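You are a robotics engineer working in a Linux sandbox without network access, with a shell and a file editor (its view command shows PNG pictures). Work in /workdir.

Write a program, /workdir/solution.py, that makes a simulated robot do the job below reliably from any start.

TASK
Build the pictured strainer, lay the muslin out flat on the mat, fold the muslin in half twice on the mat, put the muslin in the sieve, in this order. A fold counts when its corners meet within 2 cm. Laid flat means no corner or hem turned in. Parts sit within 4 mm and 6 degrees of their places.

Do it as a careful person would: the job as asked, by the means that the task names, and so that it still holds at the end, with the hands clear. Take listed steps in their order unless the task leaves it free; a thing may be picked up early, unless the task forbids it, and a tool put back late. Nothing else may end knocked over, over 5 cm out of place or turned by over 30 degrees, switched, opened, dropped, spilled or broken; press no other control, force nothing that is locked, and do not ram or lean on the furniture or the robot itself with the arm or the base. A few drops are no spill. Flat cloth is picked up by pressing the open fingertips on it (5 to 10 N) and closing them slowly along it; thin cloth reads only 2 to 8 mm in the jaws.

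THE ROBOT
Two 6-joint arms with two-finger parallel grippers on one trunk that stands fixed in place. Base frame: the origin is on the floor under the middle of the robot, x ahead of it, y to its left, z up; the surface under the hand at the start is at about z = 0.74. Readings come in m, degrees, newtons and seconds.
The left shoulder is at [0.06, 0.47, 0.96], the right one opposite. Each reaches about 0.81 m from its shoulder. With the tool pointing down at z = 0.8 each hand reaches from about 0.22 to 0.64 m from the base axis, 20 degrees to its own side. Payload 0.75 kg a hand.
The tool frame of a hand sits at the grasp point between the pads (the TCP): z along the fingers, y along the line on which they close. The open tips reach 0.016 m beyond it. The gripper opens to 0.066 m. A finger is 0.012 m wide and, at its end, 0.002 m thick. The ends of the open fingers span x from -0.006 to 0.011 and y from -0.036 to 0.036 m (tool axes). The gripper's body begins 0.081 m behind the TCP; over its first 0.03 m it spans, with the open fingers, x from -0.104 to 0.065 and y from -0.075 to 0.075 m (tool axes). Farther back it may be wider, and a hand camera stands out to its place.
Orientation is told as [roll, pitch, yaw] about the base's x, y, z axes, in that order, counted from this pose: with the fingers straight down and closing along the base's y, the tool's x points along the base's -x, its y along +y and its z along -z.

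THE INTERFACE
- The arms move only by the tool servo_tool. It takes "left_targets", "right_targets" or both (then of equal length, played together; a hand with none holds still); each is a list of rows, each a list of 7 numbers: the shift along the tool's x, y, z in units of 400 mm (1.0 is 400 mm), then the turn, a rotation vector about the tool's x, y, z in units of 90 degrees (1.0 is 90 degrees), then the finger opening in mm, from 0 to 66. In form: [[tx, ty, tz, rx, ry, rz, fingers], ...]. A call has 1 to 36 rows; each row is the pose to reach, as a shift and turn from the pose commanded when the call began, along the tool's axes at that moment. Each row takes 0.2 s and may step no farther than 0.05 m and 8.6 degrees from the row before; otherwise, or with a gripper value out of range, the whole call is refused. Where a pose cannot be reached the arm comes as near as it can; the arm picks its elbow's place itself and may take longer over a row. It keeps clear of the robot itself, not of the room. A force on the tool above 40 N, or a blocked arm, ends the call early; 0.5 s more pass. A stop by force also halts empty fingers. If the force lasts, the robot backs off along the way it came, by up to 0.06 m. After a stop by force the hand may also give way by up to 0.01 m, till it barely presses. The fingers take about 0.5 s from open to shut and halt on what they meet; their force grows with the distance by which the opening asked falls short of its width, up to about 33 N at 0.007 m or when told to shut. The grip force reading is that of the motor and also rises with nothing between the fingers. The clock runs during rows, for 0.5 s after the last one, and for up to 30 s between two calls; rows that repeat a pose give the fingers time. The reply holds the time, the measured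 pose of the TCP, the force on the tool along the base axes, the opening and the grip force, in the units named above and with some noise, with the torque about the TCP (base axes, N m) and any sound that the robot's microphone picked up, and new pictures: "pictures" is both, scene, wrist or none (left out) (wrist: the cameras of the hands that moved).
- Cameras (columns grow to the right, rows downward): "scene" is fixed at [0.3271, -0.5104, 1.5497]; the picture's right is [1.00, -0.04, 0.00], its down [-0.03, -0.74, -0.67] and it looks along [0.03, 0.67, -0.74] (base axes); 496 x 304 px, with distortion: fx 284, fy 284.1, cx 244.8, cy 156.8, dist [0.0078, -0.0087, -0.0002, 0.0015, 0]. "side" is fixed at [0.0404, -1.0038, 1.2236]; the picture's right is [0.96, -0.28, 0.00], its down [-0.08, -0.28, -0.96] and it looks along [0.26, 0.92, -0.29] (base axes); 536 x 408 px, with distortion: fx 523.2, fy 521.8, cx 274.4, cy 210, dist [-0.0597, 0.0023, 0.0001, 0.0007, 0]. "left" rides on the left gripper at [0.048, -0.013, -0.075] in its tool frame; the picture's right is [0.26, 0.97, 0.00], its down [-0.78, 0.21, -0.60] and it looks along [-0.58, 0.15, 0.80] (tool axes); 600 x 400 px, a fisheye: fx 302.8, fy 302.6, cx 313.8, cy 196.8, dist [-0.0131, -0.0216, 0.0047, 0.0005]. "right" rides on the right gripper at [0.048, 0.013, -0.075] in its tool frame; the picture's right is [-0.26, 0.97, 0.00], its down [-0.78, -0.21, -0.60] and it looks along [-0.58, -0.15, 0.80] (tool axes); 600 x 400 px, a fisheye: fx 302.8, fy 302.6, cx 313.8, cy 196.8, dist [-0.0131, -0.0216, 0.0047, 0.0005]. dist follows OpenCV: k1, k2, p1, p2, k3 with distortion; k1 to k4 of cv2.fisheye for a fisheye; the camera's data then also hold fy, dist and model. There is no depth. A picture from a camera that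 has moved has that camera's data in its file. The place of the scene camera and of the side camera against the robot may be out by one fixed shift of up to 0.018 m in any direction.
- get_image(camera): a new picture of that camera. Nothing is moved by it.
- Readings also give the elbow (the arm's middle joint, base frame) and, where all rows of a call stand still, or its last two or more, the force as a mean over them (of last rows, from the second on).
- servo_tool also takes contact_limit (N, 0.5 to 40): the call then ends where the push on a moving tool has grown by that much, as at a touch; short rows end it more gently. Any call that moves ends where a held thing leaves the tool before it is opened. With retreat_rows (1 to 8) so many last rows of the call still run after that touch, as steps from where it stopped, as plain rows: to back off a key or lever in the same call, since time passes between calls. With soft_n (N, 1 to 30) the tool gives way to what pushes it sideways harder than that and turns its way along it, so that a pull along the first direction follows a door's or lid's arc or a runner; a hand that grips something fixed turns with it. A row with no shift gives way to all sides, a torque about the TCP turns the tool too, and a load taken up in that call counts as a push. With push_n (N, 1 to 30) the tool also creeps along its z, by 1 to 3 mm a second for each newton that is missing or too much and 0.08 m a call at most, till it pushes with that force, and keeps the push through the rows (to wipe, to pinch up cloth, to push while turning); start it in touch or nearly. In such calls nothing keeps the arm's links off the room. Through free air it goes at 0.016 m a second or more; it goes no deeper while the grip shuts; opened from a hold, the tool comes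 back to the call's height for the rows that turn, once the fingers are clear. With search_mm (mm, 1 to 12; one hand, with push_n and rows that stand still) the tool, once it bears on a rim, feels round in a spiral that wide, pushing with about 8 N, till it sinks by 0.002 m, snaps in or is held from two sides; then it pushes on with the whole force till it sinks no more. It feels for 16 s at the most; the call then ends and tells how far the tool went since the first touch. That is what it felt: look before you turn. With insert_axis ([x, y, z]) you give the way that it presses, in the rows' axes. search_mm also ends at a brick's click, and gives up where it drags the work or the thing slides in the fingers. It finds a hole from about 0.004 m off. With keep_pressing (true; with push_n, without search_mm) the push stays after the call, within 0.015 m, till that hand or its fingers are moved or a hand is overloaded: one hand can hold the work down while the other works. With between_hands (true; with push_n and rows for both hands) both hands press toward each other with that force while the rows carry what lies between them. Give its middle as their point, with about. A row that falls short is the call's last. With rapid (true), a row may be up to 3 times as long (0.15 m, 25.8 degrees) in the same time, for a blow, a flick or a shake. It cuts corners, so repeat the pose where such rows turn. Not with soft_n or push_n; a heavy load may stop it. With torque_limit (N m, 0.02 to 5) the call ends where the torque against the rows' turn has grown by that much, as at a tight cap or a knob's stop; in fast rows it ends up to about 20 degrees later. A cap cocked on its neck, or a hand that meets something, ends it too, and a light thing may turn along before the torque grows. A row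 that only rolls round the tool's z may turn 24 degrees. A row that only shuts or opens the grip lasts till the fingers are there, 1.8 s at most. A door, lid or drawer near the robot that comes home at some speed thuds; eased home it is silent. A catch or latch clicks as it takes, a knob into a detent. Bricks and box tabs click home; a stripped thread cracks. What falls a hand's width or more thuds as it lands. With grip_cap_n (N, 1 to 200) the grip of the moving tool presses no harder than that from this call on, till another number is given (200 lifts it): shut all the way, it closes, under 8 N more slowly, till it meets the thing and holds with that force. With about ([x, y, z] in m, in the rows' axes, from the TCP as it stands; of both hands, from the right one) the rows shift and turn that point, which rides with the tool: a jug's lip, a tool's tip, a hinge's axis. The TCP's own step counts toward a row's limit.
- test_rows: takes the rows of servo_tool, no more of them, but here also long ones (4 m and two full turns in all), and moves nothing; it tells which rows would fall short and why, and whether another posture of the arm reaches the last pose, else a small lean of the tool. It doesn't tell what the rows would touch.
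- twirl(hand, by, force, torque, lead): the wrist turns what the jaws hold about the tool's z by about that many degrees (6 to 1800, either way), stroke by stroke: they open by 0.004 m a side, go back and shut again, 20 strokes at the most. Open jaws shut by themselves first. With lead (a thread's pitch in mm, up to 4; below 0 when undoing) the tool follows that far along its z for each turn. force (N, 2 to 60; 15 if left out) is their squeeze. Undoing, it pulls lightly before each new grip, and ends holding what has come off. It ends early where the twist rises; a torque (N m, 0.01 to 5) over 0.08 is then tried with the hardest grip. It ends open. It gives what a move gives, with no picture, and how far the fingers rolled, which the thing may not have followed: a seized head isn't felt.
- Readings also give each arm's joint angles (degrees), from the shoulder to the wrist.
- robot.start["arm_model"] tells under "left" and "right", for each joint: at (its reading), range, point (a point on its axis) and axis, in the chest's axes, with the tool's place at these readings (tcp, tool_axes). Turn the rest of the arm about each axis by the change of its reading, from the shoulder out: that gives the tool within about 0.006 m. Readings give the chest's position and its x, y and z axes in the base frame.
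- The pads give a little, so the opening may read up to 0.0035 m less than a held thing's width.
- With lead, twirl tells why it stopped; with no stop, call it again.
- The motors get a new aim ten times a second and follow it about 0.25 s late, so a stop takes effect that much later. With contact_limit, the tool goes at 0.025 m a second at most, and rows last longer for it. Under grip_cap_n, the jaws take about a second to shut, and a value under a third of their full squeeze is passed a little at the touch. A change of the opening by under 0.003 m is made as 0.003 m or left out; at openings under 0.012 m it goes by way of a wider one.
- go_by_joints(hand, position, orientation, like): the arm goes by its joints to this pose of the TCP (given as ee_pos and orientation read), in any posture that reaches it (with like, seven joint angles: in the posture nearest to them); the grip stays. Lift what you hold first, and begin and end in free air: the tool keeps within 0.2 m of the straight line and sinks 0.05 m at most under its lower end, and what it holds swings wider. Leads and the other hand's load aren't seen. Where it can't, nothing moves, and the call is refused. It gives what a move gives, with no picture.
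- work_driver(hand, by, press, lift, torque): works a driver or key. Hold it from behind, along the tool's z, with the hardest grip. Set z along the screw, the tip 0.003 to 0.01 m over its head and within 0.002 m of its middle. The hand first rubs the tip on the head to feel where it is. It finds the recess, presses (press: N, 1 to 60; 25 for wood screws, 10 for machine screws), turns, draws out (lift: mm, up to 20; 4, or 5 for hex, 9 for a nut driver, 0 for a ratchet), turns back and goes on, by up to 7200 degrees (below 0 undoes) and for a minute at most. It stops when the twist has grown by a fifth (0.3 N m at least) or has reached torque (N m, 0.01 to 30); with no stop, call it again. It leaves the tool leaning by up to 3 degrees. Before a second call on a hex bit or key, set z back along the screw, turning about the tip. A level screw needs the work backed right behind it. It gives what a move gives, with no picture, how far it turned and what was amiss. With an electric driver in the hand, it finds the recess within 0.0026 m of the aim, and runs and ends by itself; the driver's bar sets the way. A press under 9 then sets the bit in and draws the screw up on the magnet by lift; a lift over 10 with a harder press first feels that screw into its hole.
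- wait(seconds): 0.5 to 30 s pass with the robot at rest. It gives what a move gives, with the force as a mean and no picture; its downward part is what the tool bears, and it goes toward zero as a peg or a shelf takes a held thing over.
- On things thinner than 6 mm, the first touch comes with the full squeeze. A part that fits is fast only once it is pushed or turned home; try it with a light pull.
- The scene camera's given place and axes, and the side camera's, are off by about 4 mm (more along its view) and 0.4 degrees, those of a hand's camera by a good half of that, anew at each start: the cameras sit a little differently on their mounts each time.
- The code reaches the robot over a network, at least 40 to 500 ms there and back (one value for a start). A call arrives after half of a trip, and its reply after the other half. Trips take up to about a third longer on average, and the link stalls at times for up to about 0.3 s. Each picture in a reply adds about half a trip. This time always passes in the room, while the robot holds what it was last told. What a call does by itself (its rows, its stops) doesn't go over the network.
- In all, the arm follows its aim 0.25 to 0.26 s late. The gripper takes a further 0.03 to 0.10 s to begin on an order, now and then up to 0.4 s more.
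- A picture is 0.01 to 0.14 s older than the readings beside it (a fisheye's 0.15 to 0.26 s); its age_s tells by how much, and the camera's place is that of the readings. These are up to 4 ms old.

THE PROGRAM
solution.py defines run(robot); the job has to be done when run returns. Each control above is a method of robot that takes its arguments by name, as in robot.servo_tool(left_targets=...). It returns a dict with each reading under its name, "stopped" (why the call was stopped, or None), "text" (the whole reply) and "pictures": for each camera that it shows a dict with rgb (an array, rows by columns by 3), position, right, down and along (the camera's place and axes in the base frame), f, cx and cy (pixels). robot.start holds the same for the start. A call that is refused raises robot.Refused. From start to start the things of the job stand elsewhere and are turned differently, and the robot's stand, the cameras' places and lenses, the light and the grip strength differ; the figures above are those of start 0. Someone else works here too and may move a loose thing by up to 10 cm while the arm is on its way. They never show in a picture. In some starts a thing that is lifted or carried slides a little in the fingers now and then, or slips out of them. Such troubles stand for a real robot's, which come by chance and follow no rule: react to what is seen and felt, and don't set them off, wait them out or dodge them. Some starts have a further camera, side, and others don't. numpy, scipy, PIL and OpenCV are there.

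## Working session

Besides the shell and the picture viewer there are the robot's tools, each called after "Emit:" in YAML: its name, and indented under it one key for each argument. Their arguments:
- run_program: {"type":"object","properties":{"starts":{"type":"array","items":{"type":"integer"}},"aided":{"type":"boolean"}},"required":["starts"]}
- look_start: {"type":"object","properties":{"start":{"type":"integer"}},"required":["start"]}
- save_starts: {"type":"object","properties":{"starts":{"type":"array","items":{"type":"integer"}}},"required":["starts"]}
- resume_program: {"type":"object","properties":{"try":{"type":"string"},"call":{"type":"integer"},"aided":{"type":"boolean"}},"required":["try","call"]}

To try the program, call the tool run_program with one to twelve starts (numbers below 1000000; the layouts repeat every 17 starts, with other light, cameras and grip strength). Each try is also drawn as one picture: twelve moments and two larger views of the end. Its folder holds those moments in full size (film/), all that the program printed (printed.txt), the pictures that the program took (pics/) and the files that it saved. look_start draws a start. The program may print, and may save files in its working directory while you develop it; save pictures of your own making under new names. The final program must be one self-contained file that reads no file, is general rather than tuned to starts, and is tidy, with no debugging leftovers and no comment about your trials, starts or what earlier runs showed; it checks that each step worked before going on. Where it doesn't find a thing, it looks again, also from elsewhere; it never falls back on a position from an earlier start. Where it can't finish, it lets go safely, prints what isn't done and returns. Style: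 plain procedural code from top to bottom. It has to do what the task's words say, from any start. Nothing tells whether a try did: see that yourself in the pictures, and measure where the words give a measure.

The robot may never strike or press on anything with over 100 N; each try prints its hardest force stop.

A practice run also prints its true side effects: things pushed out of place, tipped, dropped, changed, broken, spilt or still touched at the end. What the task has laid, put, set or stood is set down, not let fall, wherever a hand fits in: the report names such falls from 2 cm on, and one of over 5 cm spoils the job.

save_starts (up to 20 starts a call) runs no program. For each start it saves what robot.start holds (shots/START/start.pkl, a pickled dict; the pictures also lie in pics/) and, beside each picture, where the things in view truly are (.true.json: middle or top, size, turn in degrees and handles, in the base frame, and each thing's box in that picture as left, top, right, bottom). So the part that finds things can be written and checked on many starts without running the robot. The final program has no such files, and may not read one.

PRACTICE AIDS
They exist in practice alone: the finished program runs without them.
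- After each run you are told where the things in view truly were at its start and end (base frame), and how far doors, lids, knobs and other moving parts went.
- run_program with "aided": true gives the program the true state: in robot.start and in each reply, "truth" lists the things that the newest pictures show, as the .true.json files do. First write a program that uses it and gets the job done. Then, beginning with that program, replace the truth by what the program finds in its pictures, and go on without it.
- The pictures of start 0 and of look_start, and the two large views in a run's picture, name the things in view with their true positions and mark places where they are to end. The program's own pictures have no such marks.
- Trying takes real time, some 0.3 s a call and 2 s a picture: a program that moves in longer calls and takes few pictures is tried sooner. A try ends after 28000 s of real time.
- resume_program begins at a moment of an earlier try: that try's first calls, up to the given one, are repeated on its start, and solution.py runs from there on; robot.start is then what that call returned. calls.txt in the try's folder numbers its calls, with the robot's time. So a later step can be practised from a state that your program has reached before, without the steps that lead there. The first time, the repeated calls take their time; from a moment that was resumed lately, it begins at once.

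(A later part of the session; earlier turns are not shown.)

Emit:
run_program:
  starts: [17,18,19,20,21,22,23,24,25,26,27,28]
  aided: true

```text
start 17: the program ran to its end; ended at 264 s after 88 calls; force stops 0; side effects: none; picture: runs/039_start17/film.png
truly, at the start (base frame, m): strainer base middle [0.334, 0.348, 0.748], turned -89.0 degrees; drip dish middle [0.591, 0.543, 0.76], turned -85.0 degrees; catch can middle [0.506, 0.57, 0.774], turned -85.0 degrees; strainer post middle [0.512, 0.686, 0.81], turned -85.0 degrees; strainer post middle [0.516, 0.642, 0.81], turned -85.0 degrees; strainer post middle [0.572, 0.692, 0.81], turned -85.0 degrees; strainer post middle [0.576, 0.647, 0.81], turned -85.0 degrees; tin hopper middle [0.332, 0.662, 0.784], turned -89.0 degrees; sieve middle [0.544, 0.367, 0.757], turned -97.0 degrees; muslin middle [0.555, -0.253, 0.754], its own corners [[0.544, -0.183, 0.741], [0.49, -0.228, 0.741], [0.584, -0.291, 0.767], [0.629, -0.221, 0.741]], 22% lying open; mat top [0.409, 0.009, 0.744], turned -74.0 degrees; sieve top [0.544, 0.367, 0.744], turned -97.0 degrees; mat middle [0.409, 0.009, 0.742], turned -74.0 degrees; hopper board middle [0.332, 0.662, 0.772], turned -89.0 degrees; leg board middle [0.549, 0.604, 0.75], turned -85.0 degrees
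truly, at the end (base frame, m): strainer base middle [0.334, 0.348, 0.748], turned -89.0 degrees; drip dish middle [0.591, 0.543, 0.76], turned -85.0 degrees; catch can middle [0.506, 0.57, 0.774], turned -85.0 degrees; strainer post middle [0.512, 0.686, 0.81], turned -85.0 degrees; strainer post middle [0.516, 0.642, 0.81], turned -85.0 degrees; strainer post middle [0.572, 0.692, 0.81], turned -85.0 degrees; strainer post middle [0.576, 0.647, 0.81], turned -85.0 degrees; tin hopper middle [0.332, 0.662, 0.784], turned -89.0 degrees; sieve middle [0.544, 0.367, 0.757], turned -97.0 degrees; muslin middle [0.33, -0.329, 0.754], its own corners [[0.421, -0.267, 0.765], [0.26, -0.306, 0.744], [0.336, -0.236, 0.741], [0.251, -0.372, 0.757]], 28% lying open; mat top [0.404, 0.008, 0.744], turned -75.0 degrees; sieve top [0.544, 0.367, 0.744], turned -97.0 degrees; hopper board middle [0.332, 0.662, 0.772], turned -89.0 degrees
wall 1045 cpu 7 [ 88 263.9] FOLD2 False

start 18: the program ran to its end; ended at 264 s after 91 calls; force stops 1, the hardest at 40 N; side effects: none; picture: runs/039_start18/film.png
truly, at the start (base frame, m): strainer base middle [0.338, 0.353, 0.748], turned -87.0 degrees; drip dish middle [0.583, 0.548, 0.76], turned -91.0 degrees; catch can middle [0.502, 0.585, 0.774], turned -91.0 degrees; strainer post middle [0.521, 0.7, 0.81], turned -91.0 degrees; strainer post middle [0.52, 0.655, 0.81], turned -91.0 degrees; strainer post middle [0.581, 0.699, 0.81], turned -91.0 degrees; strainer post middle [0.58, 0.654, 0.81], turned -91.0 degrees; tin hopper middle [0.335, 0.661, 0.784], turned -85.0 degrees; sieve middle [0.57, 0.355, 0.757], turned -97.0 degrees; muslin middle [0.555, -0.253, 0.754], its own corners [[0.544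, -0.183, 0.741], [0.49, -0.228, 0.741], [0.584, -0.291, 0.767], [0.629, -0.221, 0.741]], 22% lying open; mat top [0.404, 0.049, 0.744], turned -87.0 degrees; sieve top [0.57, 0.355, 0.744], turned -97.0 degrees; mat middle [0.404, 0.049, 0.742], turned -87.0 degrees; hopper board middle [0.335, 0.661, 0.772], turned -85.0 degrees; yellow t-shirt middle [0.542, 0.881, 0.773], its own corners (two of the hem, then the upper outer ends) [[0.557, 0.925, 0.741], [0.562, 0.87, 0.741], [0.561, 0.782, 0.741], [0.491, 0.926, 0.741]], the middle of its top edge [0.54, 0.851, 0.797], 19% lying open
truly, at the end (base frame, m): strainer base middle [0.338, 0.353, 0.748], turned -87.0 degrees; drip dish middle [0.583, 0.548, 0.76], turned -91.0 degrees; catch can middle [0.502, 0.585, 0.774], turned -91.0 degrees; strainer post middle [0.521, 0.7, 0.81], turned -91.0 degrees; strainer post middle [0.52, 0.655, 0.81], turned -91.0 degrees; strainer post middle [0.581, 0.699, 0.81], turned -91.0 degrees; strainer post middle [0.58, 0.654, 0.81], turned -91.0 degrees; tin hopper middle [0.335, 0.661, 0.784], turned -85.0 degrees; sieve middle [0.57, 0.355, 0.757], turned -97.0 degrees; muslin middle [0.311, -0.002, 0.75], its own corners [[0.225, -0.062, 0.743], [0.265, -0.055, 0.751], [0.269, 0.115, 0.745], [0.303, -0.096, 0.752]], 38% lying open; mat top [0.406, 0.047, 0.744], turned -87.0 degrees; sieve top [0.57, 0.355, 0.744], turned -97.0 degrees; mat middle [0.406, 0.047, 0.742], turned -87.0 degrees
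wall 955 cpu 7 [ 91 263.7] FOLD2 False

start 19: the program ran to its end; ended at 358 s after 108 calls; force stops 0; side effects: none; picture: runs/039_start19/film.png
truly, at the start (base frame, m): strainer base middle [0.298, 0.404, 0.748], turned -93.0 degrees; drip dish middle [0.596, 0.55, 0.76], turned -85.0 degrees; catch can middle [0.511, 0.578, 0.774], turned -85.0 degrees; strainer post middle [0.517, 0.694, 0.81], turned -85.0 degrees; strainer post middle [0.521, 0.649, 0.81], turned -85.0 degrees; strainer post middle [0.577, 0.699, 0.81], turned -85.0 degrees; strainer post middle [0.581, 0.654, 0.81], turned -85.0 degrees; tin hopper middle [0.342, 0.697, 0.784], turned -93.0 degrees; sieve middle [0.535, 0.376, 0.757], turned -98.0 degrees; muslin middle [0.555, -0.253, 0.754], its own corners [[0.544, -0.183, 0.741], [0.49, -0.228, 0.741], [0.584, -0.291, 0.767], [0.629, -0.221, 0.741]], 22% lying open; mat top [0.41, 0.046, 0.744], turned -109.0 degrees; sieve top [0.535, 0.376, 0.744], turned -98.0 degrees; mat middle [0.41, 0.046, 0.742], turned -109.0 degrees; hopper board middle [0.342, 0.697, 0.772], turned -93.0 degrees
truly, at the end (base frame, m): strainer base middle [0.298, 0.404, 0.748], turned -93.0 degrees; drip dish middle [0.596, 0.55, 0.76], turned -85.0 degrees; catch can middle [0.511, 0.578, 0.774], turned -85.0 degrees; strainer post middle [0.517, 0.694, 0.81], turned -85.0 degrees; strainer post middle [0.521, 0.649, 0.81], turned -85.0 degrees; strainer post middle [0.577, 0.699, 0.81], turned -85.0 degrees; strainer post middle [0.581, 0.654, 0.81], turned -85.0 degrees; tin hopper middle [0.342, 0.697, 0.784], turned -93.0 degrees; sieve middle [0.535, 0.376, 0.757], turned -98.0 degrees; muslin middle [0.31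, 0.067, 0.748], its own corners [[0.301, 0.201, 0.752], [0.296, 0.195, 0.752], [0.26, -0.043, 0.745], [0.208, -0.012, 0.75]], 46% lying open; mat top [0.408, 0.046, 0.744], turned -109.0 degrees; sieve top [0.535, 0.376, 0.744], turned -98.0 degrees; mat middle [0.408, 0.046, 0.742], turned -109.0 degrees
wall 1202 cpu 8 [108 357.4] FOLD2 False

start 20: the program ran to its end; ended at 474 s after 147 calls; force stops 0; side effects: none; picture: runs/039_start20/film.png
truly, at the start (base frame, m): strainer base middle [0.322, 0.379, 0.748], turned -101.0 degrees; drip dish middle [0.576, 0.545, 0.76], turned -90.0 degrees; catch can middle [0.494, 0.58, 0.774], turned -90.0 degrees; strainer post middle [0.51, 0.695, 0.81], turned -90.0 degrees; strainer post middle [0.51, 0.65, 0.81], turned -90.0 degrees; strainer post middle [0.57, 0.695, 0.81], turned -90.0 degrees; strainer post middle [0.57, 0.65, 0.81], turned -90.0 degrees; tin hopper middle [0.322, 0.697, 0.784], turned -91.0 degrees; sieve middle [0.553, 0.385, 0.757], turned -94.0 degrees; muslin middle [0.555, -0.253, 0.754], its own corners [[0.544, -0.183, 0.741], [0.49, -0.228, 0.741], [0.584, -0.291, 0.767], [0.629, -0.221, 0.741]], 22% lying open; mat top [0.428, 0.028, 0.744], turned -97.0 degrees; sieve top [0.553, 0.385, 0.744], turned -94.0 degrees; mat middle [0.428, 0.028, 0.742], turned -97.0 degrees; hopper board middle [0.322, 0.697, 0.772], turned -91.0 degrees; leg board middle [0.54, 0.61, 0.75], turned -90.0 degrees
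truly, at the end (base frame, m): strainer base middle [0.322, 0.379, 0.748], turned -101.0 degrees; drip dish middle [0.576, 0.545, 0.76], turned -90.0 degrees; catch can middle [0.494, 0.58, 0.774], turned -90.0 degrees; strainer post middle [0.51, 0.695, 0.81], turned -90.0 degrees; strainer post middle [0.51, 0.65, 0.81], turned -90.0 degrees; strainer post middle [0.57, 0.695, 0.81], turned -90.0 degrees; strainer post middle [0.57, 0.65, 0.81], turned -90.0 degrees; tin hopper middle [0.322, 0.697, 0.784], turned -91.0 degrees; sieve middle [0.553, 0.385, 0.757], turned -94.0 degrees; muslin middle [0.416, 0.035, 0.746], its own corners [[0.298, -0.077, 0.745], [0.342, 0.133, 0.757], [0.534, 0.059, 0.745], [0.532, -0.064, 0.745]], 76% lying open; mat top [0.428, 0.027, 0.744], turned -97.0 degrees; sieve top [0.553, 0.385, 0.744], turned -94.0 degrees; mat middle [0.428, 0.027, 0.742], turned -97.0 degrees
wall 2026 cpu 9 [147 473.1] LATE

start 21: the program ran to its end; ended at 545 s after 183 calls; force stops 0; side effects: none; picture: runs/039_start21/film.png
truly, at the start (base frame, m): strainer base middle [0.309, 0.37, 0.748], turned -89.0 degrees; drip dish middle [0.579, 0.554, 0.76], turned -90.0 degrees; catch can middle [0.497, 0.589, 0.774], turned -90.0 degrees; strainer post middle [0.513, 0.704, 0.81], turned -90.0 degrees; strainer post middle [0.513, 0.659, 0.81], turned -90.0 degrees; strainer post middle [0.573, 0.704, 0.81], turned -90.0 degrees; strainer post middle [0.573, 0.659, 0.81], turned -90.0 degrees; tin hopper middle [0.344, 0.689, 0.784], turned -92.0 degrees; sieve middle [0.535, 0.37, 0.757], turned -85.0 degrees; muslin middle [0.555, -0.253, 0.754], its own corners [[0.544, -0.183, 0.741], [0.49, -0.228, 0.741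], [0.584, -0.291, 0.767], [0.629, -0.221, 0.741]], 22% lying open; mat top [0.417, 0.051, 0.744], turned -101.0 degrees; sieve top [0.535, 0.37, 0.744], turned -85.0 degrees; mat middle [0.417, 0.051, 0.742], turned -101.0 degrees; hopper board middle [0.344, 0.689, 0.772], turned -92.0 degrees; yellow t-shirt middle [0.542, 0.881, 0.773], its own corners (two of the hem, then the upper outer ends) [[0.557, 0.925, 0.741], [0.562, 0.87, 0.741], [0.561, 0.782, 0.741], [0.491, 0.926, 0.741]], the middle of its top edge [0.54, 0.851, 0.797], 19% lying open
truly, at the end (base frame, m): strainer base middle [0.309, 0.37, 0.748], turned -89.0 degrees; drip dish middle [0.579, 0.554, 0.76], turned -90.0 degrees; catch can middle [0.497, 0.589, 0.774], turned -90.0 degrees; strainer post middle [0.513, 0.704, 0.81], turned -90.0 degrees; strainer post middle [0.513, 0.659, 0.81], turned -90.0 degrees; strainer post middle [0.573, 0.704, 0.81], turned -90.0 degrees; strainer post middle [0.573, 0.659, 0.81], turned -90.0 degrees; tin hopper middle [0.344, 0.689, 0.784], turned -92.0 degrees; sieve middle [0.535, 0.37, 0.757], turned -85.0 degrees; muslin middle [0.538, 0.351, 0.753], its own corners [[0.457, 0.393, 0.75], [0.488, 0.371, 0.745], [0.482, 0.378, 0.745], [0.48, 0.406, 0.745]], 27% lying open; mat top [0.416, 0.052, 0.744], turned -101.0 degrees; sieve top [0.535, 0.37, 0.744], turned -85.0 degrees; leg board middle [0.543, 0.619, 0.75], turned -90.0 degrees; leaflet middle [0.882, 0.347, 0.873], turned -92.0 degrees; mat middle [0.416, 0.052, 0.742], turned -101.0 degrees; hopper board middle [0.344, 0.689, 0.772], turned -92.0 degrees
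wall 2102 cpu 11 [183 544.9] F2 end       U2   6   7  1 | U1  33  14  1 | L1  16  34  6 | spread 38 planar 38

start 22: the program ran to its end; ended at 736 s after 251 calls; force stops 0; side effects: none; picture: runs/039_start22/film.png
truly, at the start (base frame, m): strainer base middle [0.332, 0.385, 0.748], turned -89.0 degrees; drip dish middle [0.584, 0.542, 0.76], turned -94.0 degrees; catch can middle [0.504, 0.583, 0.774], turned -94.0 degrees; strainer post middle [0.528, 0.697, 0.81], turned -94.0 degrees; strainer post middle [0.525, 0.652, 0.81], turned -94.0 degrees; strainer post middle [0.588, 0.692, 0.81], turned -94.0 degrees; strainer post middle [0.585, 0.647, 0.81], turned -94.0 degrees; tin hopper middle [0.314, 0.655, 0.784], turned -90.0 degrees; sieve middle [0.532, 0.363, 0.757], turned -87.0 degrees; muslin middle [0.555, -0.253, 0.754], its own corners [[0.544, -0.183, 0.741], [0.49, -0.228, 0.741], [0.584, -0.291, 0.767], [0.629, -0.221, 0.741]], 22% lying open; mat top [0.396, 0.011, 0.744], turned -77.0 degrees; sieve top [0.532, 0.363, 0.744], turned -87.0 degrees; mat middle [0.396, 0.011, 0.742], turned -77.0 degrees; hopper board middle [0.314, 0.655, 0.772], turned -90.0 degrees; yellow t-shirt middle [0.542, 0.881, 0.773], its own corners (two of the hem, then the upper outer ends) [[0.557, 0.925, 0.741], [0.562, 0.87, 0.741], [0.561, 0.782, 0.741], [0.491, 0.926, 0.741]], the middle of its top edge [0.54, 0.851, 0.797], 19% lying open
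truly, at the end (base frame, m): strainer base middle [0.332, 0.385, 0.748], turned -89.0 degrees; drip dish middle [0.584, 0.542, 0.76], turned -94.0 degrees; catch can middle [0.504, 0.583, 0.774], turned -94.0 degrees; strainer post middle [0.528, 0.697, 0.81], turned -94.0 degrees; strainer post middle [0.525, 0.652, 0.81], turned -94.0 degrees; strainer post middle [0.588, 0.692, 0.81], turned -94.0 degrees; strainer post middle [0.585, 0.647, 0.81], turned -94.0 degrees; tin hopper middle [0.314, 0.655, 0.784], turned -90.0 degrees; sieve middle [0.532, 0.363, 0.757], turned -87.0 degrees; muslin middle [0.536, 0.337, 0.758], its own corners [[0.526, 0.26, 0.741], [0.539, 0.271, 0.765], [0.501, 0.302, 0.746], [0.491, 0.315, 0.75]], 30% lying open; mat top [0.396, 0.009, 0.744], turned -77.0 degrees; sieve top [0.532, 0.363, 0.744], turned -87.0 degrees; leg board middle [0.552, 0.61, 0.75], turned -94.0 degrees; leaflet middle [0.87, 0.305, 0.873], turned -78.0 degrees; hopper board middle [0.314, 0.655, 0.772], turned -90.0 degrees; mat middle [0.396, 0.009, 0.742], turned -77.0 degrees
wall 2647 cpu 16 [251 736.0] F2 end       U2  37 -33 21 | U1  45 -18 -3 | L1 -14   8  6 | spread 67 planar 65

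start 23: the program ran to its end; ended at 397 s after 144 calls; force stops 0; side effects: none; picture: runs/039_start23/film.png
truly, at the start (base frame, m): strainer base middle [0.317, 0.357, 0.748], turned -92.0 degrees; drip dish middle [0.571, 0.547, 0.76], turned -94.0 degrees; catch can middle [0.492, 0.589, 0.774], turned -94.0 degrees; strainer post middle [0.517, 0.702, 0.81], turned -94.0 degrees; strainer post middle [0.513, 0.657, 0.81], turned -94.0 degrees; strainer post middle [0.577, 0.697, 0.81], turned -94.0 degrees; strainer post middle [0.573, 0.653, 0.81], turned -94.0 degrees; tin hopper middle [0.335, 0.638, 0.784], turned -90.0 degrees; sieve middle [0.534, 0.366, 0.757], turned -75.0 degrees; muslin middle [0.555, -0.253, 0.754], its own corners [[0.544, -0.183, 0.741], [0.49, -0.228, 0.741], [0.584, -0.291, 0.767], [0.629, -0.221, 0.741]], 22% lying open; mat top [0.397, 0.057, 0.744], turned -89.0 degrees; sieve top [0.534, 0.366, 0.744], turned -75.0 degrees; mat middle [0.397, 0.057, 0.742], turned -89.0 degrees; hopper board middle [0.335, 0.638, 0.772], turned -90.0 degrees; leg board middle [0.54, 0.615, 0.75], turned -94.0 degrees
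truly, at the end (base frame, m): strainer base middle [0.317, 0.357, 0.748], turned -92.0 degrees; drip dish middle [0.571, 0.547, 0.76], turned -94.0 degrees; catch can middle [0.492, 0.589, 0.774], turned -94.0 degrees; strainer post middle [0.517, 0.702, 0.81], turned -94.0 degrees; strainer post middle [0.513, 0.657, 0.81], turned -94.0 degrees; strainer post middle [0.577, 0.697, 0.81], turned -94.0 degrees; strainer post middle [0.573, 0.653, 0.81], turned -94.0 degrees; tin hopper middle [0.335, 0.638, 0.784], turned -90.0 degrees; sieve middle [0.534, 0.366, 0.757], turned -75.0 degrees; muslin middle [0.532, 0.377, 0.758], its own corners [[0.579, 0.452, 0.756], [0.486, 0.321, 0.745], [0.47, 0.415, 0.745], [0.487, 0.392, 0.774]], 23% lying open; mat top [0.397, 0.058, 0.744], turned -89.0 degrees; sieve top [0.534, 0.366, 0.744], turned -75.0 degrees; leg board middle [0.54, 0.615, 0.75], turned -94.0 degrees; hopper board middle [0.335, 0.638, 0.772], turned -90.0 degrees; mat middle [0.397, 0.058, 0.742], turned -89.0 degrees; leaflet middle [0.886, 0.316, 0.873], turned -93.0 degrees
wall 1319 cpu 8 [144 396.7] F2 end       U2 -94 -19  1 | U1  40-108 12 | L1 -23 -18 30 | spread 161 planar 161

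start 24: the program ran to its end; ended at 473 s after 159 calls; force stops 0; side effects: none; picture: runs/039_start24/film.png
truly, at the start (base frame, m): strainer base middle [0.304, 0.397, 0.748], turned -94.0 degrees; drip dish middle [0.576, 0.545, 0.76], turned -90.0 degrees; catch can middle [0.494, 0.58, 0.774], turned -90.0 degrees; strainer post middle [0.51, 0.695, 0.81], turned -90.0 degrees; strainer post middle [0.51, 0.65, 0.81], turned -90.0 degrees; strainer post middle [0.57, 0.695, 0.81], turned -90.0 degrees; strainer post middle [0.57, 0.65, 0.81], turned -90.0 degrees; tin hopper middle [0.308, 0.692, 0.784], turned -86.0 degrees; sieve middle [0.514, 0.369, 0.757], turned -96.0 degrees; muslin middle [0.555, -0.253, 0.754], its own corners [[0.544, -0.183, 0.741], [0.49, -0.228, 0.741], [0.584, -0.291, 0.767], [0.629, -0.221, 0.741]], 22% lying open; mat top [0.42, 0.081, 0.744], turned -88.0 degrees; sieve top [0.514, 0.369, 0.744], turned -96.0 degrees; mat middle [0.42, 0.081, 0.742], turned -88.0 degrees; hopper board middle [0.308, 0.692, 0.772], turned -86.0 degrees; leg board middle [0.54, 0.61, 0.75], turned -90.0 degrees
truly, at the end (base frame, m): strainer base middle [0.304, 0.397, 0.748], turned -94.0 degrees; drip dish middle [0.576, 0.545, 0.76], turned -90.0 degrees; catch can middle [0.494, 0.58, 0.774], turned -90.0 degrees; strainer post middle [0.51, 0.695, 0.81], turned -90.0 degrees; strainer post middle [0.51, 0.65, 0.81], turned -90.0 degrees; strainer post middle [0.57, 0.695, 0.81], turned -90.0 degrees; strainer post middle [0.57, 0.65, 0.81], turned -90.0 degrees; tin hopper middle [0.308, 0.692, 0.784], turned -86.0 degrees; sieve middle [0.514, 0.369, 0.757], turned -96.0 degrees; muslin middle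 [0.421, 0.008, 0.752], its own corners [[0.417, 0.182, 0.753], [0.45, -0.026, 0.744], [0.499, -0.117, 0.749], [0.374, -0.016, 0.755]], 38% lying open; mat top [0.42, 0.081, 0.744], turned -89.0 degrees; sieve top [0.514, 0.369, 0.744], turned -96.0 degrees; mat middle [0.42, 0.081, 0.742], turned -89.0 degrees
wall 1866 cpu 11 [159 472.8] LATE

start 25: the program ran to its end; ended at 576 s after 177 calls; force stops 0; side effects: none; picture: runs/039_start25/film.png
truly, at the start (base frame, m): strainer base middle [0.311, 0.392, 0.748], turned -99.0 degrees; drip dish middle [0.596, 0.557, 0.76], turned -85.0 degrees; catch can middle [0.511, 0.585, 0.774], turned -85.0 degrees; strainer post middle [0.518, 0.701, 0.81], turned -85.0 degrees; strainer post middle [0.522, 0.656, 0.81], turned -85.0 degrees; strainer post middle [0.578, 0.706, 0.81], turned -85.0 degrees; strainer post middle [0.582, 0.661, 0.81], turned -85.0 degrees; tin hopper middle [0.318, 0.679, 0.784], turned -96.0 degrees; sieve middle [0.545, 0.365, 0.757], turned -104.0 degrees; muslin middle [0.555, -0.253, 0.754], its own corners [[0.544, -0.183, 0.741], [0.49, -0.228, 0.741], [0.584, -0.291, 0.767], [0.629, -0.221, 0.741]], 22% lying open; mat top [0.381, 0.051, 0.744], turned -83.0 degrees; sieve top [0.545, 0.365, 0.744], turned -104.0 degrees; mat middle [0.381, 0.051, 0.742], turned -83.0 degrees; hopper board middle [0.318, 0.679, 0.772], turned -96.0 degrees; yellow t-shirt middle [0.542, 0.881, 0.773], its own corners (two of the hem, then the upper outer ends) [[0.557, 0.925, 0.741], [0.562, 0.87, 0.741], [0.561, 0.782, 0.741], [0.491, 0.926, 0.741]], the middle of its top edge [0.54, 0.851, 0.797], 19% lying open
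truly, at the end (base frame, m): strainer base middle [0.311, 0.392, 0.748], turned -99.0 degrees; drip dish middle [0.596, 0.557, 0.76], turned -85.0 degrees; catch can middle [0.511, 0.585, 0.774], turned -85.0 degrees; strainer post middle [0.518, 0.701, 0.81], turned -85.0 degrees; strainer post middle [0.522, 0.656, 0.81], turned -85.0 degrees; strainer post middle [0.578, 0.706, 0.81], turned -85.0 degrees; strainer post middle [0.582, 0.661, 0.81], turned -85.0 degrees; tin hopper middle [0.318, 0.679, 0.784], turned -96.0 degrees; sieve middle [0.545, 0.365, 0.757], turned -104.0 degrees; muslin middle [0.327, -0.222, 0.749], its own corners [[0.343, -0.237, 0.741], [0.28, -0.277, 0.753], [0.286, -0.102, 0.769], [0.3, -0.282, 0.769]], 29% lying open; mat top [0.38, 0.052, 0.744], turned -82.0 degrees; sieve top [0.545, 0.365, 0.744], turned -104.0 degrees; mat middle [0.38, 0.052, 0.742], turned -82.0 degrees
wall 2132 cpu 14 [177 574.9] FOLD2 False

start 26: the program ran to its end; ended at 741 s after 236 calls; force stops 0; side effects: none; picture: runs/039_start26/film.png
truly, at the start (base frame, m): strainer base middle [0.334, 0.371, 0.748], turned -91.0 degrees; drip dish middle [0.575, 0.546, 0.76], turned -89.0 degrees; catch can middle [0.492, 0.58, 0.774], turned -89.0 degrees; strainer post middle [0.507, 0.695, 0.81], turned -89.0 degrees; strainer post middle [0.507, 0.65, 0.81], turned -89.0 degrees; strainer post middle [0.567, 0.696, 0.81], turned -89.0 degrees; strainer post middle [0.567, 0.651, 0.81], turned -89.0 degrees; tin hopper middle [0.324, 0.645, 0.784], turned -79.0 degrees; sieve middle [0.54, 0.351, 0.757], turned -93.0 degrees; muslin middle [0.555, -0.253, 0.754], its own corners [[0.544, -0.183, 0.741], [0.49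, -0.228, 0.741], [0.584, -0.291, 0.767], [0.629, -0.221, 0.741]], 22% lying open; mat top [0.424, 0.059, 0.744], turned -97.0 degrees; sieve top [0.54, 0.351, 0.744], turned -93.0 degrees; mat middle [0.424, 0.059, 0.742], turned -97.0 degrees; hopper board middle [0.324, 0.645, 0.772], turned -79.0 degrees
truly, at the end (base frame, m): strainer base middle [0.334, 0.371, 0.748], turned -91.0 degrees; drip dish middle [0.575, 0.546, 0.76], turned -89.0 degrees; catch can middle [0.492, 0.58, 0.774], turned -89.0 degrees; strainer post middle [0.507, 0.695, 0.81], turned -89.0 degrees; strainer post middle [0.507, 0.65, 0.81], turned -89.0 degrees; strainer post middle [0.567, 0.696, 0.81], turned -89.0 degrees; strainer post middle [0.567, 0.651, 0.81], turned -89.0 degrees; tin hopper middle [0.324, 0.645, 0.784], turned -79.0 degrees; sieve middle [0.54, 0.351, 0.757], turned -93.0 degrees; muslin middle [0.539, 0.36, 0.75], its own corners [[0.466, 0.321, 0.745], [0.469, 0.324, 0.746], [0.491, 0.304, 0.745], [0.493, 0.311, 0.752]], 26% lying open; mat top [0.431, 0.049, 0.744], turned -97.0 degrees; sieve top [0.54, 0.351, 0.744], turned -93.0 degrees; leg board middle [0.538, 0.61, 0.75], turned -89.0 degrees; leaflet middle [0.833, 0.327, 0.873], turned -94.0 degrees; mat middle [0.431, 0.049, 0.742], turned -97.0 degrees; hopper board middle [0.324, 0.645, 0.772], turned -79.0 degrees
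wall 2604 cpu 16 [236 741.2] F2 end       U2  -7  -1  8 | U1 -15  27  1 | L1 -18  24  2 | spread 30 planar 30

start 27: the program ran to its end; ended at 823 s after 273 calls; force stops 0; side effects: none; picture: runs/039_start27/film.png
truly, at the start (base frame, m): strainer base middle [0.316, 0.353, 0.748], turned -96.0 degrees; drip dish middle [0.576, 0.545, 0.76], turned -90.0 degrees; catch can middle [0.494, 0.58, 0.774], turned -90.0 degrees; strainer post middle [0.51, 0.695, 0.81], turned -90.0 degrees; strainer post middle [0.51, 0.65, 0.81], turned -90.0 degrees; strainer post middle [0.57, 0.695, 0.81], turned -90.0 degrees; strainer post middle [0.57, 0.65, 0.81], turned -90.0 degrees; tin hopper middle [0.343, 0.636, 0.784], turned -88.0 degrees; sieve middle [0.588, 0.359, 0.757], turned -87.0 degrees; muslin middle [0.555, -0.253, 0.754], its own corners [[0.544, -0.183, 0.741], [0.49, -0.228, 0.741], [0.584, -0.291, 0.767], [0.629, -0.221, 0.741]], 22% lying open; mat top [0.388, 0.019, 0.744], turned -101.0 degrees; sieve top [0.588, 0.359, 0.744], turned -87.0 degrees; mat middle [0.388, 0.019, 0.742], turned -101.0 degrees; hopper board middle [0.343, 0.636, 0.772], turned -88.0 degrees; leg board middle [0.54, 0.61, 0.75], turned -90.0 degrees
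truly, at the end (base frame, m): strainer base middle [0.316, 0.353, 0.748], turned -96.0 degrees; drip dish middle [0.576, 0.545, 0.76], turned -90.0 degrees; catch can middle [0.494, 0.58, 0.774], turned -90.0 degrees; strainer post middle [0.51, 0.695, 0.81], turned -90.0 degrees; strainer post middle [0.51, 0.65, 0.81], turned -90.0 degrees; strainer post middle [0.57, 0.695, 0.81], turned -90.0 degrees; strainer post middle [0.57, 0.65, 0.81], turned -90.0 degrees; tin hopper middle [0.343, 0.636, 0.784], turned -88.0 degrees; sieve middle [0.588, 0.359, 0.757], turned -87.0 degrees; muslin middle [0.6, 0.389, 0.755], its own corners [[0.523, 0.353, 0.762], [0.615, 0.409, 0.752], [0.535, 0.331, 0.75], [0.56, 0.326, 0.75]], 24% lying open; mat top [0.398, 0.001, 0.744], turned -99.0 degrees; sieve top [0.588, 0.359, 0.744], turned -87.0 degrees; leg board middle [0.54, 0.61, 0.75], turned -90.0 degrees; leaflet middle [0.847, 0.277, 0.873], turned -105.0 degrees; hopper board middle [0.343, 0.636, 0.772], turned -88.0 degrees; mat middle [0.398, 0.001, 0.742], turned -99.0 degrees
wall 3043 cpu 18 [273 822.4] F2 end       U2  -5  24  6 | U1 -83 -66  8 | L1 -27  33 18 | spread 112 planar 112

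start 28: the program ran to its end; ended at 595 s after 198 calls; force stops 0; side effects: none; picture: runs/039_start28/film.png
truly, at the start (base frame, m): strainer base middle [0.317, 0.343, 0.748], turned -87.0 degrees; drip dish middle [0.597, 0.551, 0.76], turned -85.0 degrees; catch can middle [0.512, 0.578, 0.774], turned -85.0 degrees; strainer post middle [0.517, 0.694, 0.81], turned -85.0 degrees; strainer post middle [0.522, 0.649, 0.81], turned -85.0 degrees; strainer post middle [0.577, 0.7, 0.81], turned -85.0 degrees; strainer post middle [0.581, 0.655, 0.81], turned -85.0 degrees; tin hopper middle [0.341, 0.636, 0.784], turned -94.0 degrees; sieve middle [0.539, 0.364, 0.757], turned -79.0 degrees; muslin middle [0.555, -0.253, 0.754], its own corners [[0.544, -0.183, 0.741], [0.49, -0.228, 0.741], [0.584, -0.291, 0.767], [0.629, -0.221, 0.741]], 22% lying open; mat top [0.423, 0.035, 0.744], turned -88.0 degrees; sieve top [0.539, 0.364, 0.744], turned -79.0 degrees; mat middle [0.423, 0.035, 0.742], turned -88.0 degrees; hopper board middle [0.341, 0.636, 0.772], turned -94.0 degrees; leg board middle [0.555, 0.612, 0.75], turned -85.0 degrees
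truly, at the end (base frame, m): strainer base middle [0.317, 0.343, 0.748], turned -87.0 degrees; drip dish middle [0.597, 0.551, 0.76], turned -85.0 degrees; catch can middle [0.512, 0.578, 0.774], turned -85.0 degrees; strainer post middle [0.517, 0.694, 0.81], turned -85.0 degrees; strainer post middle [0.522, 0.649, 0.81], turned -85.0 degrees; strainer post middle [0.577, 0.7, 0.81], turned -85.0 degrees; strainer post middle [0.581, 0.655, 0.81], turned -85.0 degrees; tin hopper middle [0.341, 0.636, 0.784], turned -94.0 degrees; sieve middle [0.539, 0.364, 0.757], turned -79.0 degrees; muslin middle [0.533, 0.375, 0.75], its own corners [[0.487, 0.31, 0.745], [0.495, 0.33, 0.744], [0.486, 0.312, 0.75], [0.492, 0.3, 0.745]], 26% lying open; mat top [0.423, 0.026, 0.744], turned -87.0 degrees; sieve top [0.539, 0.364, 0.744], turned -79.0 degrees; leg board middle [0.555, 0.612, 0.75], turned -85.0 degrees; hopper board middle [0.341, 0.636, 0.772], turned -94.0 degrees; leaflet middle [0.87, 0.288, 0.873], turned -95.0 degrees; mat middle [0.423, 0.026, 0.742], turned -87.0 degrees
wall 2111 cpu 11 [198 595.1] F2 end       U2  20  10  1 | U1  30   5  1 | L1  18  10  6 | spread 30 planar 30
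```

```bash
cd /workdir; for k in 17 18 19 20 21 22 23 24 25 26 27 28; do echo "== $k"; grep -E "\] (F1|F2|VAR|turn |turned|overlaps|dragged|zone|lifted|FLAT|LATE|FOLD|stopped)" runs/039_start$k/log.txt | sed 's/np.float64//g; s/array//g' | grep -v "F1 before" | cut -c1-165 | head -${N:-22}; done | head -230
```

```text
== 17
[ 15  43.1] lifted [0.002]
[ 26  78.1] lifted [0.0027, 0.0027]
[ 39 119.8] lifted [0.002, 0.0016]
[ 52 159.8] lifted [0.002, 0.0016]
[ 60 186.3] FLAT
[ 60 186.3] VAR1 0.6 0.0
[ 60 186.3] turn ('left', (-0.007, 0.021, 0.021), 0.0, (0.39), ([ -1.,   3., -80.])) ('right', (-0.007, 0.021, 0.021), 0.25, (0.32), ([20.,  2., 84.]))
[ 65 199.2] lifted [0.002, 0.0]
[ 70 208.9] lifted [0.002]
[ 70 208.9] F1 pinched   -212   6 25 | -228  -3 26  lower moved    4   4  0 |    3   0  0
[ 71 211.6] F1 lifted    -176   8 56 | -186  -2 64  lower moved    4   4  0 |    3   0  0
[ 72 216.7] turned ('left', ([0.2521, 0.2314, 0.1397]), ([0.296 , 0.0967, 0.753 ]), 0.002) ('right', ([ 1.4854, -0.8443,  1.2991]), ([ 0.341 , -0.1136,  0.7551]), 0.
[ 72 216.7] F1 down       -35   8 10 |  -28  -4 10  lower moved    4   4  0 |    3   1 -3
[ 74 220.9] F1 released   -33  -2 84 |    6 -28  8  lower moved    4   4  0 |    3   0  0
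[ 80 236.3] F1 smoothed   -65  -4290 |   56 -57 53  lower moved   91-195 58 |   -8-344 -9
[ 85 250.7] F1 smoothed  -185  75 21 |   87 -56  0  lower moved  101-223  3 |   -8-345 -9
[ 88 263.9] F1 seen      -185  75 21 |   87 -56  0  lower moved  101-223  3 |   -8-345 -9
[ 88 263.9] overlaps seen [127.924   32.5505] reckoned [-103.8006  424.7102] out [ 277.4885 -363.6986] miss 1.0
[ 88 263.9] FOLD1 False
[ 88 263.9] VAR2 0.022 (-0.008, 0.024, 0.024) 0.0
[ 88 263.9] FOLD2 False
== 18
[ 16  46.2] lifted [0.0021]
[ 27  85.2] lifted [0.0014, 0.0018]
[ 35 110.6] FLAT
[ 35 110.6] VAR1 0.0 0.0
[ 35 110.6] turn ('left', (-0.007, 0.021, 0.021), 0.0, (0.0), ([ -0.,   3., -89.])) ('right', (-0.007, 0.021, 0.021), 0.0, (0.0), ([20.,  4., 90.]))
[ 40 122.9] lifted [0.0018, 0.0018]
[ 40 122.9] F1 pinched   -213  -3 25 | -219  -5 33  lower moved   -9  -3  0 |   -1  -2  0
[ 41 125.5] F1 lifted    -171  -1 65 | -182  -6 71  lower moved   -9  -3  0 |   -1  -2  0
[ 42 130.5] turned ('left', ([ 0.4791, -1.7442,  1.5671]), ([0.3146, 0.1381, 0.753 ]), 0.0018) ('right', ([0.696 , 0.2648, 0.2283]), ([ 0.3154, -0.0831,  0.7551]), 0
[ 42 130.5] F1 down       -13   1  7 |  -27  -6 20  lower moved   -8  -5 -4 |   -2  -3  4
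[ 44 134.5] F1 released   -19   2 13 |  -41  -7 19  lower moved   -9  -4 -2 |   -1  -3  1
[ 49 147.2] F1 smoothed    43  11  5 |   18   7  1  lower moved   -8  -4 -2 |   -1  -2 -3
[ 54 160.7] F1 smoothed    53  13  2 |   18   7  1  lower moved   -8  -5 -6 |   -1  -2 -3
[ 55 164.3] F1 seen        53  13  2 |   18   7  1  lower moved   -8  -5 -6 |   -1  -2 -3
[ 55 164.3] overlaps seen [42.4818 18.9959] reckoned [53.6954 22.8548] out [-8.1639  7.795 ] miss 0.0046
[ 55 164.3] FOLD1 False
[ 55 164.3] VAR2 0.022 (-0.008, 0.024, 0.024) 0.03
[ 55 164.3] F2 before    U2  -9  54  2 | U1-247  51  1 | L1-241  33  2 | spread 251 planar 251
[ 55 164.3] turn ('left', (-0.008, 0.024, 0.024), 0.5, (0.25), ([  3., -21.,  25.]))
[ 61 183.0] lifted [0.0021]
[ 61 183.0] F2 pinched   U2 -10  54  3 | U1-218  39 27 | L1-239  33  5 | spread 240 planar 240
[ 62 185.8] F2 lifted    U2 -10  54  3 | U1-183  41 67 | L1-239  33  5 | spread 240 planar 240
== 19
[ 17  50.4] lifted [0.0015]
[ 28  86.7] lifted [0.0023, 0.0019]
[ 43 137.1] lifted [0.0023, 0.0004]
[ 48 147.0] lifted [0.0015]
[ 70 226.3] lifted [0.0015, 0.0015]
[ 85 280.5] FLAT
[ 85 280.5] VAR1 0.3 0.03
[ 85 280.5] turn ('left', (-0.007, 0.021, 0.021), 0.0, (0.23), ([   1.,    3., -102.])) ('right', (-0.007, 0.021, 0.021), 0.0, (-0.05), ([   6.,    2., -102.]))
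[ 91 299.4] lifted [0.0019, 0.0019]
[ 91 299.4] F1 pinched   -213   5 30 | -221   1 25  lower moved   -9  -6  0 |   -3  -9 -1
[ 92 302.1] F1 lifted    -170   5 69 | -178   5 66  lower moved   -9  -6  0 |   -3  -9 -1
[ 93 307.5] turned ('left', ([ 2.3765, -0.9995,  0.9832]), ([0.31  , 0.1892, 0.753 ]), 0.0019) ('right', ([ 0.4857,  0.0949, -1.218 ]), ([ 0.2722, -0.031 ,  0.7535])
[ 93 307.5] F1 down        -7  15  8 |  -16  11  9  lower moved   -9  -8 -1 |   -2  -5 -4
[ 95 311.8] F1 released    22  21 12 |   -0   8  9  lower moved  -10  -8  0 |   -0  -6 -5
[100 330.3] F1 smoothed    58  23  6 |   -3   8  9  lower moved   -9  -8  0 |   -1  -7 -4
[105 345.0] F1 smoothed    57  22  6 |   -4   7  8  lower moved   -9  -8  0 |   -0  -6 -5
[108 357.4] F1 seen        57  22  6 |   -4   7  8  lower moved   -9  -8  0 |   -0  -6 -5
[108 357.4] overlaps seen [49.2849 -8.4328] reckoned [51.2078 73.2845] out [-1.7022 -8.9635] miss 0.0117
[108 357.4] FOLD1 False
[108 357.4] VAR2 0.022 (-0.008, 0.024, 0.024) 0.0
[108 357.4] FOLD2 False
== 20
[ 16  51.4] lifted [0.0018]
[ 27  91.5] lifted [0.0023, 0.0015]
[ 43 143.6] lifted [0.0024, 0.0027]
[ 57 196.9] lifted [0.0017, 0.0017]
[ 74 248.7] lifted [0.0022, 0.0019]
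[ 87 299.1] lifted [0.0015, 0.0021]
[104 349.6] lifted [0.0, 0.0018]
[109 360.9] lifted [0.0]
[119 391.2] lifted [0.0018, 0.0]
[124 402.7] lifted [0.0]
[134 433.0] lifted [0.0018, 0.0]
[139 444.0] lifted [0.0022]
[147 473.1] LATE
== 21
[ 15  46.9] lifted [0.0016]
[ 26  83.5] lifted [0.0014, 0.0026]
[ 43 135.8] lifted [0.0016, 0.0018]
[ 56 176.0] lifted [0.0013, 0.0]
[ 61 186.2] lifted [0.0032]
[ 76 234.1] lifted [0.0018, 0.0013]
[ 84 260.4] FLAT
[ 84 260.4] VAR1 0.0 0.0
[ 84 260.4] turn ('left', (-0.007, 0.021, 0.021), 0.25, (-0.14), ([-10.,   2., -84.])) ('right', (-0.007, 0.021, 0.021), 0.0, (0.0), ([10.,  1., 78.]))
[ 89 274.5] lifted [0.0014, 0.0014]
[ 89 274.5] F1 pinched   -229   7 27 | -225  -2 36  lower moved    1  -0  0 |    0   1  0
[ 90 277.3] F1 lifted    -186   9 67 | -183  -3 76  lower moved    1  -0  0 |    0   1  0
[ 91 282.7] turned ('left', ([ 1.705 , -0.4458,  1.7969]), ([0.3228, 0.1703, 0.754 ]), 0.0014) ('right', ([ 1.4386, -1.5628, -1.9706]), ([ 0.2867, -0.0438,  0.754 ])
[ 91 282.7] F1 down       -20  10  6 |  -19  -5 20  lower moved    1  -0  0 |   -1   0  2
[ 93 287.2] F1 released   -13   6  9 |   -1  -4  3  lower moved    1  -0  0 |    0   2 -4
[ 98 300.6] F1 smoothed     8   6  5 |    7  -4  1  lower moved    2  -0  0 |    0   2 -4
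[103 315.1] F1 smoothed     7   7  5 |   35  -5 -3  lower moved    2  -0  0 |    0   2 -4
[104 319.1] F1 seen         7   7  5 |   35  -5 -3  lower moved    2  -0  0 |    0   2 -4
[104 319.1] overlaps seen [13.8866 34.2071] reckoned [58.3155 26.4458] out [3.2273 1.3345] miss 0.0086
[108 332.8] dragged right [12.0397 -0.1901 -0.    ] [-3.6981  1.5552 -0.073 ] [-0.3  4.2  3.5]
[109 334.8] F1 dragged      1   5  6 |   35  -5 -3  lower moved    2  -0  0 |    0   2 -4
[113 347.6] dragged left [32.0546 -3.7007 -0.    ] [-0.2224 -1.1582 -0.0462] [-1.  -2.6  3.1]
== 22
[ 17  53.0] lifted [0.002]
[ 29  92.6] lifted [0.0014, 0.0027]
[ 43 143.5] lifted [0.0, 0.0014]
[ 47 151.9] stopped: stopped in row 7 (left hand): the held thing left the tool; the commanded pose is now the measured one
[ 49 155.1] lifted [0.0017]
[ 65 199.7] stopped: stopped in row 4 (left hand): the held thing left the tool; the commanded pose is now the measured one
[ 66 201.4] lifted [0.0, 0.0014]
[ 73 213.1] lifted [0.002]
[ 92 273.0] lifted [0.0017, 0.001]
[106 316.1] lifted [0.002, 0.0017]
[110 326.0] stopped: stopped in row 5 (right hand): the held thing left the tool; the commanded pose is now the measured one
[124 367.4] lifted [0.0017, 0.002]
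[136 404.9] lifted [0.0014, 0.0014]
[145 434.5] FLAT
[145 434.5] VAR1 0.3 0.03
[145 434.5] turn ('left', (-0.007, 0.021, 0.021), 0.0, (0.09), ([ -0.,   3., -82.])) ('right', (-0.007, 0.021, 0.021), 0.25, (0.3), ([20.,  1., 84.]))
[150 447.9] lifted [0.0017, 0.002]
[150 447.9] F1 pinched   -222  18 24 | -216   9 22  lower moved   -5  -3  0 |    0  -3  0
[151 450.6] F1 lifted    -178  18 64 | -177   9 60  lower moved   -5  -3 -1 |    0  -3  0
[153 457.7] turned ('left', ([ 1.3806, -1.7745,  1.2594]), ([0.2903, 0.1034, 0.753 ]), 0.0017) ('right', ([1.4677, 0.4169, 0.8824]), ([ 0.3188, -0.1146,  0.7551]), 0
[153 457.7] F1 down       -18  10  9 |  -15   6  9  lower moved   -5  -3  0 |    0  -3  0
[155 461.9] F1 released    -9  13 10 |   -8   7  6  lower moved   -5  -3  0 |    0  -3 -1
== 23
[ 16  44.5] lifted [0.0026]
[ 27  79.5] lifted [0.0017, 0.0017]
[ 41 126.2] FLAT
[ 41 126.2] VAR1 0.6 0.0
[ 41 126.2] turn ('left', (-0.007, 0.021, 0.021), 0.25, (-0.03), ([ -0.,   2., -75.])) ('right', (-0.007, 0.021, 0.021), 0.25, (0.25), ([20., -4., 75.]))
[ 46 139.4] lifted [0.0017, 0.0017]
[ 46 139.4] F1 pinched   -214  11 28 | -210 -18 33  lower moved   -7  -1  0 |   -7   4 -2
[ 47 142.0] F1 lifted    -173  11 67 | -170 -20 70  lower moved   -7  -1  0 |   -7   4 -2
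[ 48 147.3] turned ('left', ([ 0.608 , -0.2798,  0.0636]), ([0.3398, 0.1652, 0.753 ]), 0.0017) ('right', ([ 0.8638,  0.0162, -0.5806]), ([ 0.317 , -0.048 ,  0.7551])
[ 48 147.3] F1 down       -11   8  8 |  -18 -30 21  lower moved   -6  -4 -9 |   -7   4 -1
[ 50 151.3] F1 released    -7   2 11 |  -49 -21 16  lower moved   -5  -4 -9 |   -7   4 -1
[ 55 164.0] F1 smoothed    11  -1  9 |  -53 -24 13  lower moved   -5  -4-10 |   -7   4 -1
[ 60 177.6] F1 smoothed     9  -1  9 |  -35 -17 11  lower moved   -5  -4-10 |   -7   5 -3
[ 61 181.4] F1 seen         9  -1  9 |  -35 -17 11  lower moved   -5  -4-10 |   -7   5 -3
[ 61 181.4] overlaps seen [-1.431  -6.5881] reckoned [ 7.7677 31.8559] out [-3.4827  5.1342] miss 0.0084
[ 65 194.2] dragged right [-3.6305 -5.1314 -0.    ] [ 0.0178 -0.3828 -0.306 ] [2.4 3.3 5.3]
[ 66 196.0] F1 dragged      4  -4 11 |  -37 -18 10  lower moved   -5  -4-12 |   -7   5 -3
[ 70 206.6] dragged left [-8.7876 -5.1329 -0.    ] [-0.4692  1.2961  0.1627] [-0.8  0.8  1.3]
[ 71 208.4] F1 dragged      5  -4 11 |  -29 -21 11  lower moved   -5  -4-12 |   -7   5 -2
[ 72 213.0] F1 seen         5  -4 11 |  -29 -21 11  lower moved   -5  -4-12 |   -7   5 -2
[ 72 213.0] overlaps seen [ 0.0036 -6.7757] reckoned [10.7917 37.428 ] out [-0.1769  6.6863] miss 0.0049
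[ 76 225.7] dragged right [-2.2561 -6.6819 -0.    ] [-0.8279  0.555  -0.7015] [1.6 4.8 4.3]
== 24
[ 16  43.5] lifted [0.0022]
[ 27  78.6] lifted [0.0036, 0.0023]
[ 43 126.8] lifted [0.0, 0.002]
[ 48 142.2] lifted [0.002]
[ 60 179.4] lifted [0.0013, 0.0016]
[ 74 221.2] lifted [0.002, 0.0016]
[ 88 262.6] lifted [0.0, 0.002]
[ 93 271.9] lifted [0.0018]
[112 331.5] lifted [0.002, 0.0017]
[125 369.2] lifted [0.0078, 0.0018]
[139 411.5] lifted [0.0013, 0.0016]
[154 456.3] lifted [0.0016]
[159 472.8] LATE
== 25
[ 17  54.0] lifted [0.0012]
[ 28  92.9] lifted [0.0022, 0.0017]
[ 43 143.9] lifted [0.0017, 0.0]
[ 48 156.4] lifted [0.001]
[ 63 211.1] lifted [0.0022, 0.0019]
[ 80 262.2] lifted [0.002, 0.0]
[ 85 272.9] lifted [0.0]
[ 95 304.0] lifted [0.0017, 0.0015]
[110 359.9] lifted [0.0022, 0.002]
[123 403.5] lifted [0.0015, 0.0007]
[128 414.5] lifted [0.0015]
[150 494.7] LATE
[150 494.7] VAR1 0.3 0.03
[150 494.7] turn ('left', (-0.007, 0.021, 0.021), 0.0, (-0.05), ([ -0.,   3., -87.])) ('right', (-0.007, 0.021, 0.021), 0.0, (0.16), ([15.,  4., 92.]))
[156 511.0] lifted [0.0019, 0.0]
[161 522.1] lifted [0.0017]
[161 522.1] F1 pinched   -202  -3 19 | -221  -9 43  lower moved   -3  -2  1 |    1   0  0
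[162 525.1] F1 lifted    -165  -2 51 | -178  -7 80  lower moved   -3  -2  1 |    1   0  0
[163 530.5] turned ('left', ([ 0.6115, -1.3299,  1.1595]), ([0.2773, 0.1136, 0.753 ]), 0.0019) ('right', ([ 1.0945,  0.6946, -1.1326]), ([ 0.3175, -0.0992,  0.7506])
[163 530.5] F1 down       -26   5  3 |  -18  -1 23  lower moved   -3  -2  0 |    1   0  1
[165 535.2] F1 released    -7  -1 47 |   -3   1  3  lower moved    5   2  1 |    1   0  1
[170 549.7] F1 smoothed   -63  22292 |   69 -44 70  lower moved   40-250 82 |  -70-365 -4
== 26
[ 16  47.7] lifted [0.0021]
[ 27  83.7] lifted [0.0015, 0.0021]
[ 42 131.2] lifted [0.0021, 0.0017]
[ 55 174.6] lifted [0.0017, 0.0021]
[ 73 237.9] lifted [0.0019, 0.0021]
[ 87 282.5] lifted [0.0017, 0.0017]
[116 373.7] lifted [0.0015, 0.0015]
[130 427.6] FLAT
[130 427.6] VAR1 0.6 0.0
[130 427.6] turn ('left', (-0.007, 0.021, 0.021), 0.5, (-0.45), ([ -6.,   1., 114.])) ('right', (-0.007, 0.021, 0.021), 0.25, (0.6), ([15., -2., 69.]))
[136 447.9] lifted [0.0017, 0.0015]
[136 447.9] F1 pinched   -222  12 24 | -220 -26 28  lower moved   -1   0  0 |   -1   0  0
[137 451.0] F1 lifted    -181  16 65 | -176 -25 67  lower moved   -1   0  0 |   -1   0  0
[138 456.4] turned ('left', ([0.9118, 0.1261, 0.6136]), ([0.3344, 0.1662, 0.7535]), 0.0015) ('right', ([0.9441, 1.5912, 1.6385]), ([ 0.321 , -0.0444,  0.7546]), 0.00
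[138 456.4] F1 down       -17  29 11 |  -11 -21 10  lower moved   -1  -1 -2 |   -2   0  2
[140 460.8] F1 released    -6  23 13 |   -8  -7 19  lower moved   -1   0  0 |   -1   0  1
[145 478.0] F1 smoothed    18  19 12 |    6  -9 19  lower moved   -0  -1 -5 |    1   2 -6
[150 492.6] F1 smoothed    19  18 12 |   28  -9 14  lower moved   -0  -1 -5 |    1   3 -8
[151 496.6] F1 seen        19  18 12 |   28  -9 14  lower moved   -0  -1 -5 |    1   3 -8
[151 496.6] overlaps seen [31.9429 30.9415] reckoned [39.0529 46.4603] out [2.9283 1.2502] miss 0.0091
[155 511.5] dragged right [29.9092 -1.3973 -0.    ] [-2.1621  0.9574 -0.2139] [-0.3  2.4  3.4]
[156 513.6] F1 dragged     -6  10 13 |   27 -15 11  lower moved   -0  -1 -4 |    1   2 -5
== 27
[ 17  48.2] lifted [0.0021]
[ 28  84.0] lifted [0.0032, 0.0028]
[ 43 131.4] lifted [0.0018, 0.0009]
[ 57 173.6] lifted [0.0016, 0.0021]
[ 70 214.6] lifted [0.0023, 0.0014]
[ 90 278.5] lifted [0.0018, 0.0016]
[ 94 288.2] stopped: stopped in row 5 (right hand): the held thing left the tool; the commanded pose is now the measured one
[113 340.4] lifted [0.0021, 0.0016]
[125 382.2] lifted [0.0016, 0.0]
[130 392.3] lifted [0.0062]
[147 446.2] lifted [0.0016, 0.0018]
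[156 475.2] LATE
[156 475.2] VAR1 0.0 0.0
[156 475.2] turn ('left', (-0.007, 0.021, 0.021), 0.0, (0.0), ([ -5.,   3., -90.])) ('right', (-0.007, 0.021, 0.021), 0.0, (0.0), ([  0.,   3., -97.]))
[162 494.4] lifted [0.0018, 0.0018]
[162 494.4] F1 pinched   -218  -1 24 | -206  32 25  lower moved   -3  -1  0 |    1  -0  0
[163 497.0] F1 lifted    -178  -3 63 | -167  28 59  lower moved   -3  -1  0 |    1  -0  0
[165 504.0] turned ('left', ([ 0.8038, -1.7965,  0.0442]), ([0.3124, 0.1208, 0.7535]), 0.0018) ('right', ([ 0.3674, -0.0275, -0.1548]), ([ 0.2822, -0.0708,  0.753 ])
[165 504.0] F1 down       -21  -4  9 |  -18   9 10  lower moved   -2  -1  0 |    1  -0  0
```

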